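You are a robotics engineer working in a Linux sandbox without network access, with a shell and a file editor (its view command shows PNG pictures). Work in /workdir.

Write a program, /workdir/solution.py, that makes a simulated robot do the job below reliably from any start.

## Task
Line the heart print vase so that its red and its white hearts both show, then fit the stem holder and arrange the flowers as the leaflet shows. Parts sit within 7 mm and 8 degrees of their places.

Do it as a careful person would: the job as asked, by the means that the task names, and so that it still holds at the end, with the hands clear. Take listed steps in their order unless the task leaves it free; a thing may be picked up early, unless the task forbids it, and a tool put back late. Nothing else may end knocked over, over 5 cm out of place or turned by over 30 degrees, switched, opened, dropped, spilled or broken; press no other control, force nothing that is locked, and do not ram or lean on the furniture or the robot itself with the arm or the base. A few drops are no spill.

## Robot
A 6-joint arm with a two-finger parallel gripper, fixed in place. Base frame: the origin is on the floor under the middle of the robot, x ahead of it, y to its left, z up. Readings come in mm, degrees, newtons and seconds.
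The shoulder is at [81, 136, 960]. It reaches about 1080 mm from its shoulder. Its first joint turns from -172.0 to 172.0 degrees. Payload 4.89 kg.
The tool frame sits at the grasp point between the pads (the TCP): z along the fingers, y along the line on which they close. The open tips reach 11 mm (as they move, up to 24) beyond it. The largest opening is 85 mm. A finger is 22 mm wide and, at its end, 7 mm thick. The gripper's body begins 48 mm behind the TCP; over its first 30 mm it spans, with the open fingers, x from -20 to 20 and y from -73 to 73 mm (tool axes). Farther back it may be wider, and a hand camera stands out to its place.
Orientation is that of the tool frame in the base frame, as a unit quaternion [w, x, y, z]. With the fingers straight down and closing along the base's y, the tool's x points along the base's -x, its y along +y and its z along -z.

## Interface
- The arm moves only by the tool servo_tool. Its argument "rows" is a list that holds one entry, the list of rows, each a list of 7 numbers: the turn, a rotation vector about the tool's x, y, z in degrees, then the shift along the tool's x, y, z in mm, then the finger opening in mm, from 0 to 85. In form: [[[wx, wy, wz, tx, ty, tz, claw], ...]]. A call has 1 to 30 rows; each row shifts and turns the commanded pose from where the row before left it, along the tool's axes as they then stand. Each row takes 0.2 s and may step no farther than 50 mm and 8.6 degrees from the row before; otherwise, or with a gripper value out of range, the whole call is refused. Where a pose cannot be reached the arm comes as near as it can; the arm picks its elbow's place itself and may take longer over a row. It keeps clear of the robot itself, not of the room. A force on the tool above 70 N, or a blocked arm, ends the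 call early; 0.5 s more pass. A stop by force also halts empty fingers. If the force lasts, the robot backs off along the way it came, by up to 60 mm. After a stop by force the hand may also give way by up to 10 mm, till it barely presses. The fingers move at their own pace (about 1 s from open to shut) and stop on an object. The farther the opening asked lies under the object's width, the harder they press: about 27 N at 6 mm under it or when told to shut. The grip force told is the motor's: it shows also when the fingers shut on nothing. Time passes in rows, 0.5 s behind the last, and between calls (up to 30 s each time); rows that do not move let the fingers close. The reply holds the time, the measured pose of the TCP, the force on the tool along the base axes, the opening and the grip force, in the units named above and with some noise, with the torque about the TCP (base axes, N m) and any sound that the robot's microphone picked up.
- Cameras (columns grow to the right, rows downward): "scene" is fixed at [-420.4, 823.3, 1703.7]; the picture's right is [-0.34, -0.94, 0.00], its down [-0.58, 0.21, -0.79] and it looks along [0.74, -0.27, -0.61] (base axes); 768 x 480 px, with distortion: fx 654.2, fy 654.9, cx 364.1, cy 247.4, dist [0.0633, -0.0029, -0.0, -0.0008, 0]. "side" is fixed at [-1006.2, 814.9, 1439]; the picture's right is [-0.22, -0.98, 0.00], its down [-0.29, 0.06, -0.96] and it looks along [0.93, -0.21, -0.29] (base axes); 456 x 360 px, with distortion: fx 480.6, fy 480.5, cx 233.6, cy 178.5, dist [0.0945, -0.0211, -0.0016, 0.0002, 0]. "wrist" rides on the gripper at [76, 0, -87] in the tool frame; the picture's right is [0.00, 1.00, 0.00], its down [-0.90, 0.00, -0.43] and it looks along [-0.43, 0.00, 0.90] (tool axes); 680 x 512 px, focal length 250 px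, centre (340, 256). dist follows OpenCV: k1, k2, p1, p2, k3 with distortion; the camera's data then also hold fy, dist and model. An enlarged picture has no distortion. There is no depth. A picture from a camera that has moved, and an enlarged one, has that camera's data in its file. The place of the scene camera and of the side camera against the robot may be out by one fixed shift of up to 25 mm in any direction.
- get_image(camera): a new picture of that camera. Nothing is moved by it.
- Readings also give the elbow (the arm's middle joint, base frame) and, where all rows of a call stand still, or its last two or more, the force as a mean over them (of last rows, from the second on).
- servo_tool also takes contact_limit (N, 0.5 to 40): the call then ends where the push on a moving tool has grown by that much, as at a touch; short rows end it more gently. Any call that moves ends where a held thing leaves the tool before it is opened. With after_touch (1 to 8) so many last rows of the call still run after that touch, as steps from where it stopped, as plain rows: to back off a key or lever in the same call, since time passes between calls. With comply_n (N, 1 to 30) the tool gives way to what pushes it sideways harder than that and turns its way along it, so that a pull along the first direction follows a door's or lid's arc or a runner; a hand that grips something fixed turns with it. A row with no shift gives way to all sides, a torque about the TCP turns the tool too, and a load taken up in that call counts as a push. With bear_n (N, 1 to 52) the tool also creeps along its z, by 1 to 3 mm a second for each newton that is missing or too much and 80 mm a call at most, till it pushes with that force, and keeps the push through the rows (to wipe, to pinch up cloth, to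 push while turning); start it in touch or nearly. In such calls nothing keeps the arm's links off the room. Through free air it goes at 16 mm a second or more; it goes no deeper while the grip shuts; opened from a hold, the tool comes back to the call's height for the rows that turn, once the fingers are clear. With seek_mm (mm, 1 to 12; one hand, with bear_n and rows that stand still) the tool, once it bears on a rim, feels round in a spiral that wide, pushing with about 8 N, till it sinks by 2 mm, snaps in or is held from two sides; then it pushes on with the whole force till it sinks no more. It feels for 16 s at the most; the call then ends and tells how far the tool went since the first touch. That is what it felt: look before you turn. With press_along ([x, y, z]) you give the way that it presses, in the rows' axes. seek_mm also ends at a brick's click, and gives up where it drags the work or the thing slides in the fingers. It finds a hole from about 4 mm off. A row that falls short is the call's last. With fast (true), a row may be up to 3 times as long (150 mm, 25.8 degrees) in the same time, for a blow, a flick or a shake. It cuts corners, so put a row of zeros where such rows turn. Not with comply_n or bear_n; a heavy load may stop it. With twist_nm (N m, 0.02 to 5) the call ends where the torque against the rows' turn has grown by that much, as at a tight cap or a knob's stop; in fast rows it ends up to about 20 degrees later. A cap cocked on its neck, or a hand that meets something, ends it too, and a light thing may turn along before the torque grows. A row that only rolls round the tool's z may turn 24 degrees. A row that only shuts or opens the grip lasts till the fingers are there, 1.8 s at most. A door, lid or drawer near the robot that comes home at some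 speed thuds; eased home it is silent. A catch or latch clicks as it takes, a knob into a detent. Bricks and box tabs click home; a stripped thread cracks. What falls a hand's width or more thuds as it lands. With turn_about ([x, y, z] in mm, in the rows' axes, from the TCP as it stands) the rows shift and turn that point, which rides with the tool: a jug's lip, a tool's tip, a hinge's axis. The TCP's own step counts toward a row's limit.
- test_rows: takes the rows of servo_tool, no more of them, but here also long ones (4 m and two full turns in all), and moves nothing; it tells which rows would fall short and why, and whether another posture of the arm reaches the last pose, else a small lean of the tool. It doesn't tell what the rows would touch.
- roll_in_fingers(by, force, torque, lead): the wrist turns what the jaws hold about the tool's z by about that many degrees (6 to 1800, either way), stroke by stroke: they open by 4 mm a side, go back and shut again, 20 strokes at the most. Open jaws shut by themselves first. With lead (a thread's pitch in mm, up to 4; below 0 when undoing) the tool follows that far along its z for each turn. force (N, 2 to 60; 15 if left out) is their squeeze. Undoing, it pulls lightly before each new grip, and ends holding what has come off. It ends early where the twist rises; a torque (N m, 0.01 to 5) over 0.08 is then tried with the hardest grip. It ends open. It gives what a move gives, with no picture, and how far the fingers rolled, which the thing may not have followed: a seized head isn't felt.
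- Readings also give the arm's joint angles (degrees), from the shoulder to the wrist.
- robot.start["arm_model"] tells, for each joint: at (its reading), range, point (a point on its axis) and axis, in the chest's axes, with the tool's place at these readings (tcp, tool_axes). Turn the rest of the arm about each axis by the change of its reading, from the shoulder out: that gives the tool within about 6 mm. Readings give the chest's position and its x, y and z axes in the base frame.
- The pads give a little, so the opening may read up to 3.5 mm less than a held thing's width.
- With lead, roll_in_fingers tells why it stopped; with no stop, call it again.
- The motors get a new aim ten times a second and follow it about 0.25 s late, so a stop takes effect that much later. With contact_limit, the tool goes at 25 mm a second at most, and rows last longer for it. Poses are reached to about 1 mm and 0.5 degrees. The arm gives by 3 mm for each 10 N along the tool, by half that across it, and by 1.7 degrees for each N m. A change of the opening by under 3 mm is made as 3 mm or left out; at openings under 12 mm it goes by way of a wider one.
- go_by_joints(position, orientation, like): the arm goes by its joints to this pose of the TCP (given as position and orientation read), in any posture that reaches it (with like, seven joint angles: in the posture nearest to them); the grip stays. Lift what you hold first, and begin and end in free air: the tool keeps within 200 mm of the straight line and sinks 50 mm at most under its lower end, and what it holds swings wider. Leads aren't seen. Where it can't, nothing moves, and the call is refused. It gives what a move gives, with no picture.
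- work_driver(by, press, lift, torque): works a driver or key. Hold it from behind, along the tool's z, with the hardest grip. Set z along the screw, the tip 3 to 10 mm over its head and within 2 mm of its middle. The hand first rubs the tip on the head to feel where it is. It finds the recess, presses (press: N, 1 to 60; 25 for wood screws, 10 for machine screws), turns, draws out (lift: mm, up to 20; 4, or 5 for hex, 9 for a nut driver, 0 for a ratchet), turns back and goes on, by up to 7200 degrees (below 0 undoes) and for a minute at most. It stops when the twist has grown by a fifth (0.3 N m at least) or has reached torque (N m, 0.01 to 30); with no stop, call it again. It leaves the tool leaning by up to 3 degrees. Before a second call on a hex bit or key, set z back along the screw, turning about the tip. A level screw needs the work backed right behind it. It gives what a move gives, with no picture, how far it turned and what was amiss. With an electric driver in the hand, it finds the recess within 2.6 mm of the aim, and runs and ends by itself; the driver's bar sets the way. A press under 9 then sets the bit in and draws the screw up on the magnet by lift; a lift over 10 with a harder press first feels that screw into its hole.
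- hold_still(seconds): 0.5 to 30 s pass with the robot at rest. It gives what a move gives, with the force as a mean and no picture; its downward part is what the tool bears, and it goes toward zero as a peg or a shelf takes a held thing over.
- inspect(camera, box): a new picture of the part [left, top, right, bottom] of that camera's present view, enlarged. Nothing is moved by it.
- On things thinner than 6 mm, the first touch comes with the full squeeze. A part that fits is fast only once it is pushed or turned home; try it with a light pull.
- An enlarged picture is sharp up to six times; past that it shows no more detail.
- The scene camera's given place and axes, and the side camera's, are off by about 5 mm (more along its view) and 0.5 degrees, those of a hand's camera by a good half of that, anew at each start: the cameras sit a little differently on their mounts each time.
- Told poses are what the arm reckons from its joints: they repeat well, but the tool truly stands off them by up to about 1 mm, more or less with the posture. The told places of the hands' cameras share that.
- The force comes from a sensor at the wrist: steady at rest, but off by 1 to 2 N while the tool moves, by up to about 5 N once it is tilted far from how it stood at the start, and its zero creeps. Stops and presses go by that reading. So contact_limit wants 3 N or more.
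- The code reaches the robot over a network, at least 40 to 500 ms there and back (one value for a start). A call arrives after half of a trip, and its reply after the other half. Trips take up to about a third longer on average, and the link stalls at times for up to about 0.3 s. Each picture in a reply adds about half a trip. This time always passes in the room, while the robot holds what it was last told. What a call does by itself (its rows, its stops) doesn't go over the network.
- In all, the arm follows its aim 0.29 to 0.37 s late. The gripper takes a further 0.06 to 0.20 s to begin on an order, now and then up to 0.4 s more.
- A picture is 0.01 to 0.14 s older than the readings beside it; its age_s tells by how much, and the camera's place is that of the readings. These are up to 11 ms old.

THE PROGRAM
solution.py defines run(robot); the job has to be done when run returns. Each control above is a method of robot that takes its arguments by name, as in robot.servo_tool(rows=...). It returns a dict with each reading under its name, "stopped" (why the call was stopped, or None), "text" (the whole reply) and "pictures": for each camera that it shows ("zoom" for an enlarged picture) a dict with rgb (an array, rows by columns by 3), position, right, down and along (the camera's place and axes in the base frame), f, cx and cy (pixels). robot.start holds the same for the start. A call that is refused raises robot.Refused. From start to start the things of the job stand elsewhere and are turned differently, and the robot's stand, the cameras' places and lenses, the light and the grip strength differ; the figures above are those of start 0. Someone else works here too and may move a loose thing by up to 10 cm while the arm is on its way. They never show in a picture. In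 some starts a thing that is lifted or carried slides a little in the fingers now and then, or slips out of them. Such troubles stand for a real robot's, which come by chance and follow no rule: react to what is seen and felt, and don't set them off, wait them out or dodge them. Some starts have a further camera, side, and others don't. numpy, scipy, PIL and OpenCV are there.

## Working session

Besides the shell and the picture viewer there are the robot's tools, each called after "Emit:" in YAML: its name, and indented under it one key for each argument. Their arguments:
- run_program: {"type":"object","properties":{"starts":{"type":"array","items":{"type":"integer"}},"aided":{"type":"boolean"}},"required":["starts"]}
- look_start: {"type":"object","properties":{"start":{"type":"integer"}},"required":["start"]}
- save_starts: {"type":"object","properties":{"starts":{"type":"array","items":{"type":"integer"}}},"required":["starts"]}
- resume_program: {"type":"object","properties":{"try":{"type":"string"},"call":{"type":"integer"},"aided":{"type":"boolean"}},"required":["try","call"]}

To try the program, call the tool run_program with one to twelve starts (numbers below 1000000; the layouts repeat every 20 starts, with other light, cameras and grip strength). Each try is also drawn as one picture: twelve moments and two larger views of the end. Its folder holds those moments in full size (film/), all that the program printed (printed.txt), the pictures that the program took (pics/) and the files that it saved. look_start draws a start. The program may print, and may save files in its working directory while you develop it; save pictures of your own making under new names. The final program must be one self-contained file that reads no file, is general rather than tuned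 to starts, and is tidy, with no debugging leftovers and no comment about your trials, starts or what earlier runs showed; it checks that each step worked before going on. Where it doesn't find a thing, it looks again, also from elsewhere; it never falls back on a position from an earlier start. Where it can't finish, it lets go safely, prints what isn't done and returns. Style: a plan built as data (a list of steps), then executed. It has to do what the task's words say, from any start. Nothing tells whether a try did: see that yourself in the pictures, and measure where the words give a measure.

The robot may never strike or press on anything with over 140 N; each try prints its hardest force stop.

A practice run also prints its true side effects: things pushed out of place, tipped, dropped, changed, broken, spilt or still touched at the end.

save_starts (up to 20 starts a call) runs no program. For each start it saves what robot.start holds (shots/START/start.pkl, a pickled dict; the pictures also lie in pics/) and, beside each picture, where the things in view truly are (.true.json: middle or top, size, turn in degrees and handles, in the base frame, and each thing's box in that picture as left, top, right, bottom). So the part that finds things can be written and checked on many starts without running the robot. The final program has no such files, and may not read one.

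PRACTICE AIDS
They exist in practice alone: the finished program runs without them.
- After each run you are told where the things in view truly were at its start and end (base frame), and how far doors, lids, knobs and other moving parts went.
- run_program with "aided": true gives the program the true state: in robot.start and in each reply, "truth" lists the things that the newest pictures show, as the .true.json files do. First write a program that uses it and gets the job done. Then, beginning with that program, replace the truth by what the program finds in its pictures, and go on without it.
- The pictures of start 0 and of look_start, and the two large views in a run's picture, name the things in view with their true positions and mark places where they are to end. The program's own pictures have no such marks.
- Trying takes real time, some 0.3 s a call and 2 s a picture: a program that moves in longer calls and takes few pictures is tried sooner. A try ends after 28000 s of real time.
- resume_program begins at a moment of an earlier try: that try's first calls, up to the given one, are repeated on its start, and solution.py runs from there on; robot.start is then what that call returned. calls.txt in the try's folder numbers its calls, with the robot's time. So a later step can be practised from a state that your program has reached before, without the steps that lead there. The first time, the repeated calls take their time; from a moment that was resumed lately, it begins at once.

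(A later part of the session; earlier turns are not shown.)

Emit:
run_program:
  starts: [43,46,47,49,51,52,53,54,55,56,57,58]
  aided: true

```text
start 43: the program ran to its end; ended at 518 s after 295 calls; force stops 0; side effects: stem on the floor; picture: runs/033_start43/film.png
truly, at the start (base frame, mm): heart print vase middle [560.0, 692.0, 833.0], turned 44.0 degrees; pink card liner middle [424.0, 788.0, 831.0], turned -49.0 degrees; stem holder middle [344.0, 719.0, 796.0], turned -49.0 degrees; heart pick middle [680.0, 545.0, 864.0], turned -46.0 degrees; red rose middle [626.0, 599.0, 847.0], turned -46.0 degrees; white rosebud middle [537.0, 511.0, 831.0], turned -46.0 degrees; red rose middle [731.0, 492.0, 847.0], turned -46.0 degrees; pink rosebud middle [589.0, 459.0, 830.0], turned -46.0 degrees; red rose middle [582.0, 556.0, 848.0], turned -46.0 degrees; white rosebud middle [641.0, 405.0, 831.0], turned -46.0 degrees; red rose middle [685.0, 447.0, 848.0], turned -46.0 degrees; pink rosebud middle [632.0, 501.0, 831.0], turned -46.0 degrees; stem block middle [633.0, 502.0, 780.0], turned -46.0 degrees; red card liner middle [261.0, 811.0, 831.0], turned -49.0 degrees
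truly, at the end (base frame, mm): heart print vase middle [560.0, 692.0, 833.0], turned 44.0 degrees; pink card liner middle [560.0, 692.0, 836.0], turned -49.0 degrees; stem holder middle [559.0, 692.0, 903.0], turned -39.0 degrees; heart pick middle [559.0, 694.0, 994.0], turned -39.0 degrees; red rose middle [326.0, -1.0, 11.0], turned -88.0 degrees; white rosebud middle [598.0, 695.0, 944.0], turned 22.0 degrees; red rose middle [730.0, 491.0, 847.0], turned -46.0 degrees; pink rosebud middle [556.0, 730.0, 944.0], turned -87.0 degrees; red rose middle [586.0, 726.0, 960.0], turned -39.0 degrees; white rosebud middle [521.0, 687.0, 944.0], turned -47.0 degrees; red rose middle [592.0, 663.0, 960.0], turned 7.0 degrees; pink rosebud middle [563.0, 654.0, 944.0], turned 29.0 degrees; leaflet middle [786.0, 722.0, 893.0], turned -49.0 degrees; gem bowl middle [739.0, 986.0, 799.0], turned -45.0 degrees; teaspoon middle [605.0, 951.0, 767.0], turned 47.0 degrees; LED tea light middle [827.0, 1110.0, 777.0], turned -45.0 degrees
truly, parts that move: butterfly box flap turns from 0 (shut) to 95 (open) degrees: -0 at the start, -0 to -0 on the way, -0 at the end
Trying to put a red rose in the hole at 180 degrees: it slipped out of the fingers.
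Trying to put a red rose in the hole at 180 degrees: the stems were not found in their block.
Trying to put a red rose in the hole at 180 degrees: the arm did not get there (out of reach).
Trying to put a red rose in the hole at 180 degrees: the arm did not get there (out of reach).
Not done: put a red rose in the hole at 180 degrees; put a red rose in the hole at 270 degrees; take the hand clear

start 46: the program ran to its end; ended at 430 s after 299 calls; force stops 0; side effects: none; picture: runs/033_start46/film.png
truly, at the start (base frame, mm): heart print vase middle [537.0, 662.0, 833.0], turned 27.0 degrees; pink card liner middle [401.0, 841.0, 831.0], turned -33.0 degrees; stem holder middle [343.0, 752.0, 796.0], turned -33.0 degrees; heart pick middle [699.0, 535.0, 864.0], turned -44.0 degrees; red rose middle [643.0, 588.0, 847.0], turned -44.0 degrees; white rosebud middle [558.0, 498.0, 831.0], turned -44.0 degrees; red rose middle [751.0, 483.0, 847.0], turned -44.0 degrees; pink rosebud middle [610.0, 447.0, 831.0], turned -44.0 degrees; red rose middle [600.0, 544.0, 848.0], turned -44.0 degrees; white rosebud middle [664.0, 395.0, 831.0], turned -44.0 degrees; red rose middle [707.0, 438.0, 848.0], turned -44.0 degrees; pink rosebud middle [653.0, 490.0, 831.0], turned -44.0 degrees
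truly, at the end (base frame, mm): heart print vase middle [537.0, 663.0, 833.0], turned 27.0 degrees; pink card liner middle [537.0, 663.0, 836.0], turned -39.0 degrees; stem holder middle [536.0, 663.0, 903.0], turned -39.0 degrees; heart pick middle [536.0, 666.0, 994.0], turned -39.0 degrees; red rose middle [502.0, 690.0, 960.0], turned -130.0 degrees; white rosebud middle [575.0, 666.0, 944.0], turned 44.0 degrees; red rose middle [510.0, 629.0, 960.0], turned 29.0 degrees; pink rosebud middle [532.0, 701.0, 944.0], turned -99.0 degrees; red rose middle [564.0, 697.0, 960.0], turned -46.0 degrees; white rosebud middle [498.0, 658.0, 944.0], turned -40.0 degrees; red rose middle [569.0, 635.0, 960.0], turned -6.0 degrees; pink rosebud middle [540.0, 625.0, 944.0], turned 28.0 degrees
truly, parts that move: butterfly box flap turns from 0 (shut) to 95 (open) degrees: -0 at the start, -0 to -0 on the way, -0 at the end; easel strut turns from 0 (shut) to 45 (open) degrees: 45.2 at the start, 45.2 to 45.2 on the way, 45.2 at the end
All done.

start 47: the program ran to its end; ended at 389 s after 281 calls; force stops 0; side effects: none; picture: runs/033_start47/film.png
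truly, at the start (base frame, mm): heart print vase middle [528.0, 685.0, 833.0], turned 50.0 degrees; pink card liner middle [401.0, 814.0, 831.0], turned -48.0 degrees; stem holder middle [322.0, 743.0, 796.0], turned -48.0 degrees; heart pick middle [695.0, 521.0, 864.0], turned -57.0 degrees; red rose middle [652.0, 585.0, 847.0], turned -57.0 degrees; white rosebud middle [549.0, 516.0, 831.0], turned -57.0 degrees; red rose middle [734.0, 459.0, 847.0], turned -57.0 degrees; pink rosebud middle [589.0, 454.0, 830.0], turned -57.0 degrees; red rose middle [601.0, 552.0, 848.0], turned -57.0 degrees; white rosebud middle [630.0, 392.0, 830.0], turned -57.0 degrees; red rose middle [681.0, 425.0, 848.0], turned -57.0 degrees; pink rosebud middle [640.0, 488.0, 831.0], turned -57.0 degrees
truly, at the end (base frame, mm): heart print vase middle [529.0, 685.0, 833.0], turned 50.0 degrees; pink card liner middle [530.0, 685.0, 835.0], turned -55.0 degrees; stem holder middle [529.0, 685.0, 903.0], turned -37.0 degrees; heart pick middle [530.0, 682.0, 994.0], turned -39.0 degrees; red rose middle [503.0, 649.0, 960.0], turned -19.0 degrees; white rosebud middle [491.0, 678.0, 944.0], turned -63.0 degrees; red rose middle [494.0, 710.0, 960.0], turned -68.0 degrees; pink rosebud middle [524.0, 722.0, 944.0], turned -107.0 degrees; red rose middle [564.0, 658.0, 960.0], turned -8.0 degrees; white rosebud middle [567.0, 689.0, 944.0], turned 45.0 degrees; red rose middle [556.0, 719.0, 960.0], turned -48.0 degrees; pink rosebud middle [534.0, 647.0, 944.0], turned -95.0 degrees
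truly, parts that move: butterfly box flap turns from 0 (shut) to 95 (open) degrees: -0 at the start, -0 to -0 on the way, -0 at the end; easel strut turns from 0 (shut) to 45 (open) degrees: 45.2 at the start, 45.2 to 45.2 on the way, 45.2 at the end
All done.

start 49: the program ran to its end; ended at 323 s after 256 calls; force stops 0; side effects: none; picture: runs/033_start49/film.png
truly, at the start (base frame, mm): heart print vase middle [552.0, 660.0, 833.0], turned 51.0 degrees; pink card liner middle [388.0, 834.0, 831.0], turned -49.0 degrees; stem holder middle [308.0, 765.0, 796.0], turned -49.0 degrees; heart pick middle [697.0, 527.0, 864.0], turned -56.0 degrees; red rose middle [653.0, 590.0, 847.0], turned -56.0 degrees; white rosebud middle [551.0, 519.0, 831.0], turned -56.0 degrees; red rose middle [738.0, 466.0, 847.0], turned -56.0 degrees; pink rosebud middle [593.0, 458.0, 831.0], turned -56.0 degrees; red rose middle [603.0, 556.0, 848.0], turned -56.0 degrees; white rosebud middle [635.0, 397.0, 831.0], turned -56.0 degrees; red rose middle [685.0, 430.0, 848.0], turned -56.0 degrees; pink rosebud middle [643.0, 493.0, 831.0], turned -56.0 degrees
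truly, at the end (base frame, mm): heart print vase middle [552.0, 660.0, 833.0], turned 51.0 degrees; pink card liner middle [553.0, 659.0, 835.0], turned -53.0 degrees; stem holder middle [326.0, 759.0, 796.0], turned -44.0 degrees; heart pick middle [173.0, -91.0, 52.0], turned 147.0 degrees; red rose middle [653.0, 590.0, 847.0], turned -56.0 degrees; white rosebud middle [551.0, 519.0, 831.0], turned -56.0 degrees; red rose middle [738.0, 466.0, 847.0], turned -56.0 degrees; pink rosebud middle [593.0, 458.0, 830.0], turned -56.0 degrees; red rose middle [603.0, 556.0, 848.0], turned -56.0 degrees; white rosebud middle [635.0, 397.0, 831.0], turned -56.0 degrees; red rose middle [685.0, 430.0, 848.0], turned -56.0 degrees; pink rosebud middle [643.0, 493.0, 831.0], turned -56.0 degrees; stem block middle [644.0, 493.0, 780.0], turned -56.0 degrees
truly, parts that move: butterfly box flap turns from 0 (shut) to 95 (open) degrees: -0 at the start, -0 to -0 on the way, -0 at the end
Trying to fit the stem holder: it slipped out of the fingers.
Trying to fit the stem holder: the stem holder is not seen in the fingers.
Trying to put the heart pick in the middle hole: the heart pick could not be brought over its hole.
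Trying to put the heart pick in the middle hole: the heart pick could not be brought over its hole.
Trying to put the heart pick in the middle hole: the heart pick could not be brought over its hole.
Trying to put the heart pick in the middle hole: it slipped out of the fingers.
Not done: put the heart pick in the middle hole; square the heart with the holes; put a white rosebud in the hole at 45 degrees; put a white rosebud in the hole at 225 degrees; put a pink rosebud in the hole at 135 degrees; put a pink rosebud in the hole at 315 degrees; put a red rose in the hole at 90 degrees; put a red rose in the hole at 0 degrees; put a red rose in the hole at 180 degrees; put a red rose in the hole at 270 degrees; take the hand clear

start 51: the program ran to its end; ended at 410 s after 282 calls; force stops 0; side effects: none; picture: runs/033_start51/film.png
truly, at the start (base frame, mm): heart print vase middle [516.0, 646.0, 833.0], turned 43.0 degrees; pink card liner middle [401.0, 827.0, 831.0], turned -37.0 degrees; stem holder middle [337.0, 743.0, 796.0], turned -37.0 degrees; heart pick middle [674.0, 550.0, 864.0], turned -30.0 degrees; red rose middle [607.0, 587.0, 847.0], turned -30.0 degrees; white rosebud middle [547.0, 478.0, 831.0], turned -30.0 degrees; red rose middle [738.0, 513.0, 847.0], turned -30.0 degrees; pink rosebud middle [611.0, 442.0, 831.0], turned -30.0 degrees; red rose middle [577.0, 534.0, 848.0], turned -30.0 degrees; white rosebud middle [677.0, 405.0, 831.0], turned -30.0 degrees; red rose middle [707.0, 458.0, 848.0], turned -30.0 degrees; pink rosebud middle [641.0, 495.0, 831.0], turned -30.0 degrees
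truly, at the end (base frame, mm): heart print vase middle [516.0, 646.0, 833.0], turned 43.0 degrees; pink card liner middle [517.0, 646.0, 836.0], turned -39.0 degrees; stem holder middle [517.0, 645.0, 903.0], turned -39.0 degrees; heart pick middle [516.0, 647.0, 994.0], turned -38.0 degrees; red rose middle [482.0, 671.0, 960.0], turned -133.0 degrees; white rosebud middle [555.0, 650.0, 944.0], turned 53.0 degrees; red rose middle [488.0, 611.0, 960.0], turned -57.0 degrees; pink rosebud middle [511.0, 683.0, 944.0], turned -99.0 degrees; red rose middle [544.0, 679.0, 960.0], turned -72.0 degrees; white rosebud middle [479.0, 639.0, 944.0], turned -52.0 degrees; red rose middle [550.0, 616.0, 960.0], turned 15.0 degrees; pink rosebud middle [521.0, 606.0, 944.0], turned 21.0 degrees
truly, parts that move: butterfly box flap turns from 0 (shut) to 95 (open) degrees: -0 at the start, -0 to -0 on the way, -0 at the end
All done.

start 52: the program ran to its end; ended at 404 s after 271 calls; force stops 0; side effects: none; picture: runs/033_start52/film.png
truly, at the start (base frame, mm): heart print vase middle [499.0, 663.0, 833.0], turned 21.0 degrees; pink card liner middle [433.0, 815.0, 831.0], turned -36.0 degrees; stem holder middle [371.0, 729.0, 796.0], turned -36.0 degrees; heart pick middle [700.0, 546.0, 864.0], turned -37.0 degrees; red rose middle [638.0, 592.0, 847.0], turned -37.0 degrees; white rosebud middle [565.0, 492.0, 831.0], turned -37.0 degrees; red rose middle [759.0, 501.0, 847.0], turned -37.0 degrees; pink rosebud middle [623.0, 447.0, 830.0], turned -37.0 degrees; red rose middle [601.0, 543.0, 848.0], turned -37.0 degrees; white rosebud middle [683.0, 403.0, 831.0], turned -37.0 degrees; red rose middle [720.0, 451.0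, 848.0], turned -37.0 degrees; pink rosebud middle [660.0, 496.0, 831.0], turned -37.0 degrees
truly, at the end (base frame, mm): heart print vase middle [499.0, 663.0, 833.0], turned 21.0 degrees; pink card liner middle [500.0, 663.0, 836.0], turned -30.0 degrees; stem holder middle [499.0, 662.0, 903.0], turned -37.0 degrees; heart pick middle [500.0, 660.0, 994.0], turned -37.0 degrees; red rose middle [463.0, 687.0, 960.0], turned -112.0 degrees; white rosebud middle [537.0, 668.0, 944.0], turned 46.0 degrees; red rose middle [472.0, 628.0, 960.0], turned -66.0 degrees; pink rosebud middle [494.0, 700.0, 944.0], turned -95.0 degrees; red rose middle [526.0, 696.0, 960.0], turned -48.0 degrees; white rosebud middle [461.0, 657.0, 944.0], turned -56.0 degrees; red rose middle [533.0, 634.0, 960.0], turned 39.0 degrees; pink rosebud middle [504.0, 624.0, 944.0], turned 34.0 degrees
truly, parts that move: butterfly box flap turns from 0 (shut) to 95 (open) degrees: -0 at the start, -0 to -0 on the way, -0 at the end; easel strut turns from 0 (shut) to 45 (open) degrees: 45.2 at the start, 45.2 to 45.2 on the way, 45.2 at the end
All done.

start 53: the program ran to its end; ended at 368 s after 273 calls; force stops 0; side effects: none; picture: runs/033_start53/film.png
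truly, at the start (base frame, mm): heart print vase middle [494.0, 669.0, 833.0], turned 51.0 degrees; pink card liner middle [360.0, 860.0, 831.0], turned -43.0 degrees; stem holder middle [287.0, 783.0, 796.0], turned -43.0 degrees; heart pick middle [695.0, 543.0, 864.0], turned -48.0 degrees; red rose middle [643.0, 599.0, 847.0], turned -48.0 degrees; white rosebud middle [551.0, 515.0, 831.0], turned -48.0 degrees; red rose middle [743.0, 487.0, 847.0], turned -48.0 degrees; pink rosebud middle [601.0, 461.0, 831.0], turned -48.0 degrees; red rose middle [597.0, 558.0, 848.0], turned -48.0 degrees; white rosebud middle [651.0, 405.0, 831.0], turned -48.0 degrees; red rose middle [696.0, 445.0, 848.0], turned -48.0 degrees; pink rosebud middle [646.0, 501.0, 831.0], turned -48.0 degrees
truly, at the end (base frame, mm): heart print vase middle [494.0, 669.0, 833.0], turned 51.0 degrees; pink card liner middle [494.0, 668.0, 836.0], turned -48.0 degrees; stem holder middle [494.0, 668.0, 903.0], turned -36.0 degrees; heart pick middle [495.0, 665.0, 994.0], turned -36.0 degrees; red rose middle [458.0, 693.0, 960.0], turned -104.0 degrees; white rosebud middle [532.0, 673.0, 944.0], turned 42.0 degrees; red rose middle [467.0, 633.0, 960.0], turned -83.0 degrees; pink rosebud middle [488.0, 706.0, 944.0], turned -110.0 degrees; red rose middle [520.0, 703.0, 960.0], turned -57.0 degrees; white rosebud middle [456.0, 661.0, 944.0], turned -60.0 degrees; red rose middle [529.0, 642.0, 960.0], turned 64.0 degrees; pink rosebud middle [499.0, 630.0, 944.0], turned 34.0 degrees
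truly, parts that move: butterfly box flap turns from 0 (shut) to 95 (open) degrees: -0 at the start, -0 to -0 on the way, -0 at the end
All done.

start 54: the program ran to its end; ended at 463 s after 303 calls; force stops 0; side effects: none; picture: runs/033_start54/film.png
truly, at the start (base frame, mm): heart print vase middle [498.0, 699.0, 833.0], turned 32.0 degrees; pink card liner middle [396.0, 812.0, 831.0], turned -45.0 degrees; stem holder middle [321.0, 737.0, 796.0], turned -45.0 degrees; heart pick middle [708.0, 536.0, 864.0], turned -50.0 degrees; red rose middle [659.0, 594.0, 847.0], turned -50.0 degrees; white rosebud middle [564.0, 514.0, 831.0], turned -50.0 degrees; red rose middle [755.0, 478.0, 847.0], turned -50.0 degrees; pink rosebud middle [611.0, 457.0, 831.0], turned -50.0 degrees; red rose middle [612.0, 555.0, 848.0], turned -50.0 degrees; white rosebud middle [659.0, 400.0, 831.0], turned -50.0 degrees; red rose middle [706.0, 438.0, 848.0], turned -50.0 degrees; pink rosebud middle [658.0, 496.0, 831.0], turned -50.0 degrees
truly, at the end (base frame, mm): heart print vase middle [498.0, 699.0, 833.0], turned 32.0 degrees; pink card liner middle [498.0, 699.0, 836.0], turned -47.0 degrees; stem holder middle [498.0, 699.0, 903.0], turned -34.0 degrees; heart pick middle [499.0, 696.0, 994.0], turned -34.0 degrees; red rose middle [462.0, 723.0, 960.0], turned -81.0 degrees; white rosebud middle [536.0, 705.0, 944.0], turned 43.0 degrees; red rose middle [474.0, 662.0, 960.0], turned 28.0 degrees; pink rosebud middle [491.0, 736.0, 944.0], turned -119.0 degrees; red rose middle [523.0, 735.0, 960.0], turned -20.0 degrees; white rosebud middle [461.0, 691.0, 944.0], turned -60.0 degrees; red rose middle [534.0, 674.0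, 960.0], turned 8.0 degrees; pink rosebud middle [505.0, 661.0, 944.0], turned 37.0 degrees
truly, parts that move: butterfly box flap turns from 0 (shut) to 95 (open) degrees: -0 at the start, -0 to -0 on the way, -0 at the end
All done.

start 55: the program ran to its end; ended at 356 s after 257 calls; force stops 0; side effects: none; picture: runs/033_start55/film.png
truly, at the start (base frame, mm): heart print vase middle [528.0, 676.0, 833.0], turned 13.0 degrees; pink card liner middle [404.0, 817.0, 831.0], turned -41.0 degrees; stem holder middle [335.0, 737.0, 796.0], turned -41.0 degrees; heart pick middle [683.0, 544.0, 864.0], turned -44.0 degrees; red rose middle [628.0, 596.0, 847.0], turned -44.0 degrees; white rosebud middle [543.0, 506.0, 831.0], turned -44.0 degrees; red rose middle [736.0, 492.0, 847.0], turned -44.0 degrees; pink rosebud middle [596.0, 455.0, 831.0], turned -44.0 degrees; red rose middle [585.0, 552.0, 848.0], turned -44.0 degrees; white rosebud middle [650.0, 403.0, 831.0], turned -44.0 degrees; red rose middle [692.0, 446.0, 848.0], turned -44.0 degrees; pink rosebud middle [638.0, 499.0, 831.0], turned -44.0 degrees; red card liner middle [240.0, 816.0, 831.0], turned -41.0 degrees
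truly, at the end (base frame, mm): heart print vase middle [528.0, 676.0, 833.0], turned 13.0 degrees; pink card liner middle [528.0, 677.0, 836.0], turned -43.0 degrees; stem holder middle [529.0, 677.0, 903.0], turned -38.0 degrees; heart pick middle [526.0, 676.0, 994.0], turned -38.0 degrees; red rose middle [494.0, 703.0, 960.0], turned -119.0 degrees; white rosebud middle [567.0, 680.0, 944.0], turned 45.0 degrees; red rose middle [502.0, 642.0, 960.0], turned 30.0 degrees; pink rosebud middle [525.0, 715.0, 944.0], turned -99.0 degrees; red rose middle [556.0, 711.0, 960.0], turned -65.0 degrees; white rosebud middle [491.0, 671.0, 944.0], turned -55.0 degrees; red rose middle [562.0, 648.0, 960.0], turned 8.0 degrees; pink rosebud middle [533.0, 639.0, 944.0], turned 41.0 degrees
truly, parts that move: butterfly box flap turns from 0 (shut) to 95 (open) degrees: -0 at the start, -0 to -0 on the way, -0 at the end
All done.

start 56: the program ran to its end; ended at 364 s after 258 calls; force stops 0; side effects: none; picture: runs/033_start56/film.png
truly, at the start (base frame, mm): heart print vase middle [503.0, 707.0, 833.0], turned 46.0 degrees; pink card liner middle [414.0, 843.0, 831.0], turned -39.0 degrees; stem holder middle [347.0, 761.0, 796.0], turned -39.0 degrees; heart pick middle [689.0, 533.0, 864.0], turned -41.0 degrees; red rose middle [631.0, 583.0, 847.0], turned -41.0 degrees; white rosebud middle [550.0, 489.0, 831.0], turned -41.0 degrees; red rose middle [744.0, 484.0, 847.0], turned -41.0 degrees; pink rosebud middle [605.0, 441.0, 831.0], turned -41.0 degrees; red rose middle [591.0, 538.0, 848.0], turned -41.0 degrees; white rosebud middle [662.0, 391.0, 831.0], turned -41.0 degrees; red rose middle [702.0, 436.0, 848.0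], turned -41.0 degrees; pink rosebud middle [646.0, 486.0, 831.0], turned -41.0 degrees
truly, at the end (base frame, mm): heart print vase middle [503.0, 707.0, 833.0], turned 46.0 degrees; pink card liner middle [504.0, 707.0, 836.0], turned -33.0 degrees; stem holder middle [504.0, 706.0, 903.0], turned -34.0 degrees; heart pick middle [501.0, 706.0, 994.0], turned -34.0 degrees; red rose middle [466.0, 729.0, 960.0], turned -80.0 degrees; white rosebud middle [542.0, 712.0, 944.0], turned 47.0 degrees; red rose middle [481.0, 669.0, 960.0], turned 33.0 degrees; pink rosebud middle [497.0, 744.0, 944.0], turned -94.0 degrees; red rose middle [529.0, 742.0, 960.0], turned -20.0 degrees; white rosebud middle [467.0, 698.0, 944.0], turned -49.0 degrees; red rose middle [539.0, 680.0, 960.0], turned 13.0 degrees; pink rosebud middle [510.0, 668.0, 944.0], turned 26.0 degrees
truly, parts that move: butterfly box flap turns from 0 (shut) to 95 (open) degrees: -0 at the start, -0 to -0 on the way, -0 at the end
All done.

start 57: the program ran to its end; ended at 197 s after 138 calls; force stops 0; side effects: none; picture: runs/033_start57/film.png
truly, at the start (base frame, mm): heart print vase middle [479.0, 688.0, 833.0], turned 24.0 degrees; pink card liner middle [377.0, 841.0, 831.0], turned -58.0 degrees; stem holder middle [287.0, 785.0, 796.0], turned -58.0 degrees; heart pick middle [699.0, 544.0, 864.0], turned -50.0 degrees; red rose middle [649.0, 602.0, 847.0], turned -50.0 degrees; white rosebud middle [555.0, 522.0, 831.0], turned -50.0 degrees; red rose middle [746.0, 487.0, 847.0], turned -50.0 degrees; pink rosebud middle [603.0, 465.0, 830.0], turned -50.0 degrees; red rose middle [602.0, 564.0, 848.0], turned -50.0 degrees; white rosebud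 middle [651.0, 408.0, 830.0], turned -50.0 degrees; red rose middle [697.0, 447.0, 848.0], turned -50.0 degrees; pink rosebud middle [649.0, 505.0, 831.0], turned -50.0 degrees
truly, at the end (base frame, mm): heart print vase middle [479.0, 688.0, 833.0], turned 24.0 degrees; pink card liner middle [479.0, 690.0, 836.0], turned -49.0 degrees; stem holder middle [286.0, 786.0, 796.0], turned -60.0 degrees; heart pick middle [491.0, 685.0, 862.0], turned -38.0 degrees; red rose middle [649.0, 602.0, 847.0], turned -50.0 degrees; white rosebud middle [555.0, 522.0, 831.0], turned -50.0 degrees; red rose middle [746.0, 487.0, 847.0], turned -50.0 degrees; pink rosebud middle [602.0, 465.0, 830.0], turned -50.0 degrees; red rose middle [602.0, 564.0, 848.0], turned -50.0 degrees; white rosebud middle [651.0, 408.0, 830.0], turned -50.0 degrees; red rose middle [697.0, 447.0, 848.0], turned -50.0 degrees; pink rosebud middle [649.0, 505.0, 831.0], turned -50.0 degrees; leaflet middle [760.0, 703.0, 893.0], turned -45.0 degrees
truly, parts that move: butterfly box flap turns from 0 (shut) to 95 (open) degrees: -0 at the start, -0 to -0 on the way, -0 at the end
Trying to fit the stem holder: it slipped out of the fingers.
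Trying to fit the stem holder: the stem holder is not seen in the fingers.
Trying to square the heart with the holes: the heart is not seen in the holder.
Trying to square the heart with the holes: the heart is not seen in the holder.
Trying to square the heart with the holes: the heart is not seen in the holder.
Trying to square the heart with the holes: the heart is not seen in the holder.
Not done: square the heart with the holes; put a white rosebud in the hole at 45 degrees; put a white rosebud in the hole at 225 degrees; put a pink rosebud in the hole at 135 degrees; put a pink rosebud in the hole at 315 degrees; put a red rose in the hole at 90 degrees; put a red rose in the hole at 0 degrees; put a red rose in the hole at 180 degrees; put a red rose in the hole at 270 degrees; take the hand clear

start 58: the program ran to its end; ended at 380 s after 276 calls; force stops 0; side effects: none; picture: runs/033_start58/film.png
truly, at the start (base frame, mm): heart print vase middle [520.0, 639.0, 833.0], turned 44.0 degrees; pink card liner middle [402.0, 822.0, 831.0], turned -41.0 degrees; stem holder middle [333.0, 742.0, 796.0], turned -41.0 degrees; heart pick middle [693.0, 559.0, 864.0], turned -45.0 degrees; red rose middle [638.0, 611.0, 847.0], turned -45.0 degrees; white rosebud middle [552.0, 522.0, 831.0], turned -45.0 degrees; red rose middle [745.0, 506.0, 847.0], turned -44.0 degrees; pink rosebud middle [604.0, 471.0, 831.0], turned -45.0 degrees; red rose middle [595.0, 568.0, 848.0], turned -45.0 degrees; white rosebud middle [658.0, 419.0, 831.0], turned -45.0 degrees; red rose middle [700.0, 461.0, 848.0], turned -45.0 degrees; pink rosebud middle [647.0, 514.0, 831.0], turned -45.0 degrees; red card liner middle [238.0, 822.0,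 831.0], turned -41.0 degrees
truly, at the end (base frame, mm): heart print vase middle [520.0, 639.0, 833.0], turned 44.0 degrees; pink card liner middle [519.0, 638.0, 836.0], turned -39.0 degrees; stem holder middle [520.0, 638.0, 903.0], turned -39.0 degrees; heart pick middle [518.0, 639.0, 994.0], turned -39.0 degrees; red rose middle [487.0, 667.0, 960.0], turned -115.0 degrees; white rosebud middle [559.0, 641.0, 944.0], turned 45.0 degrees; red rose middle [493.0, 605.0, 960.0], turned 29.0 degrees; pink rosebud middle [515.0, 676.0, 944.0], turned -130.0 degrees; red rose middle [548.0, 672.0, 960.0], turned -104.0 degrees; white rosebud middle [483.0, 633.0, 944.0], turned -62.0 degrees; red rose middle [553.0, 609.0, 960.0], turned 8.0 degrees; pink rosebud middle [524.0, 600.0, 944.0], turned 22.0 degrees
truly, parts that move: butterfly box flap turns from 0 (shut) to 95 (open) degrees: -0 at the start, -0 to -0 on the way, -0 at the end
All done.
```

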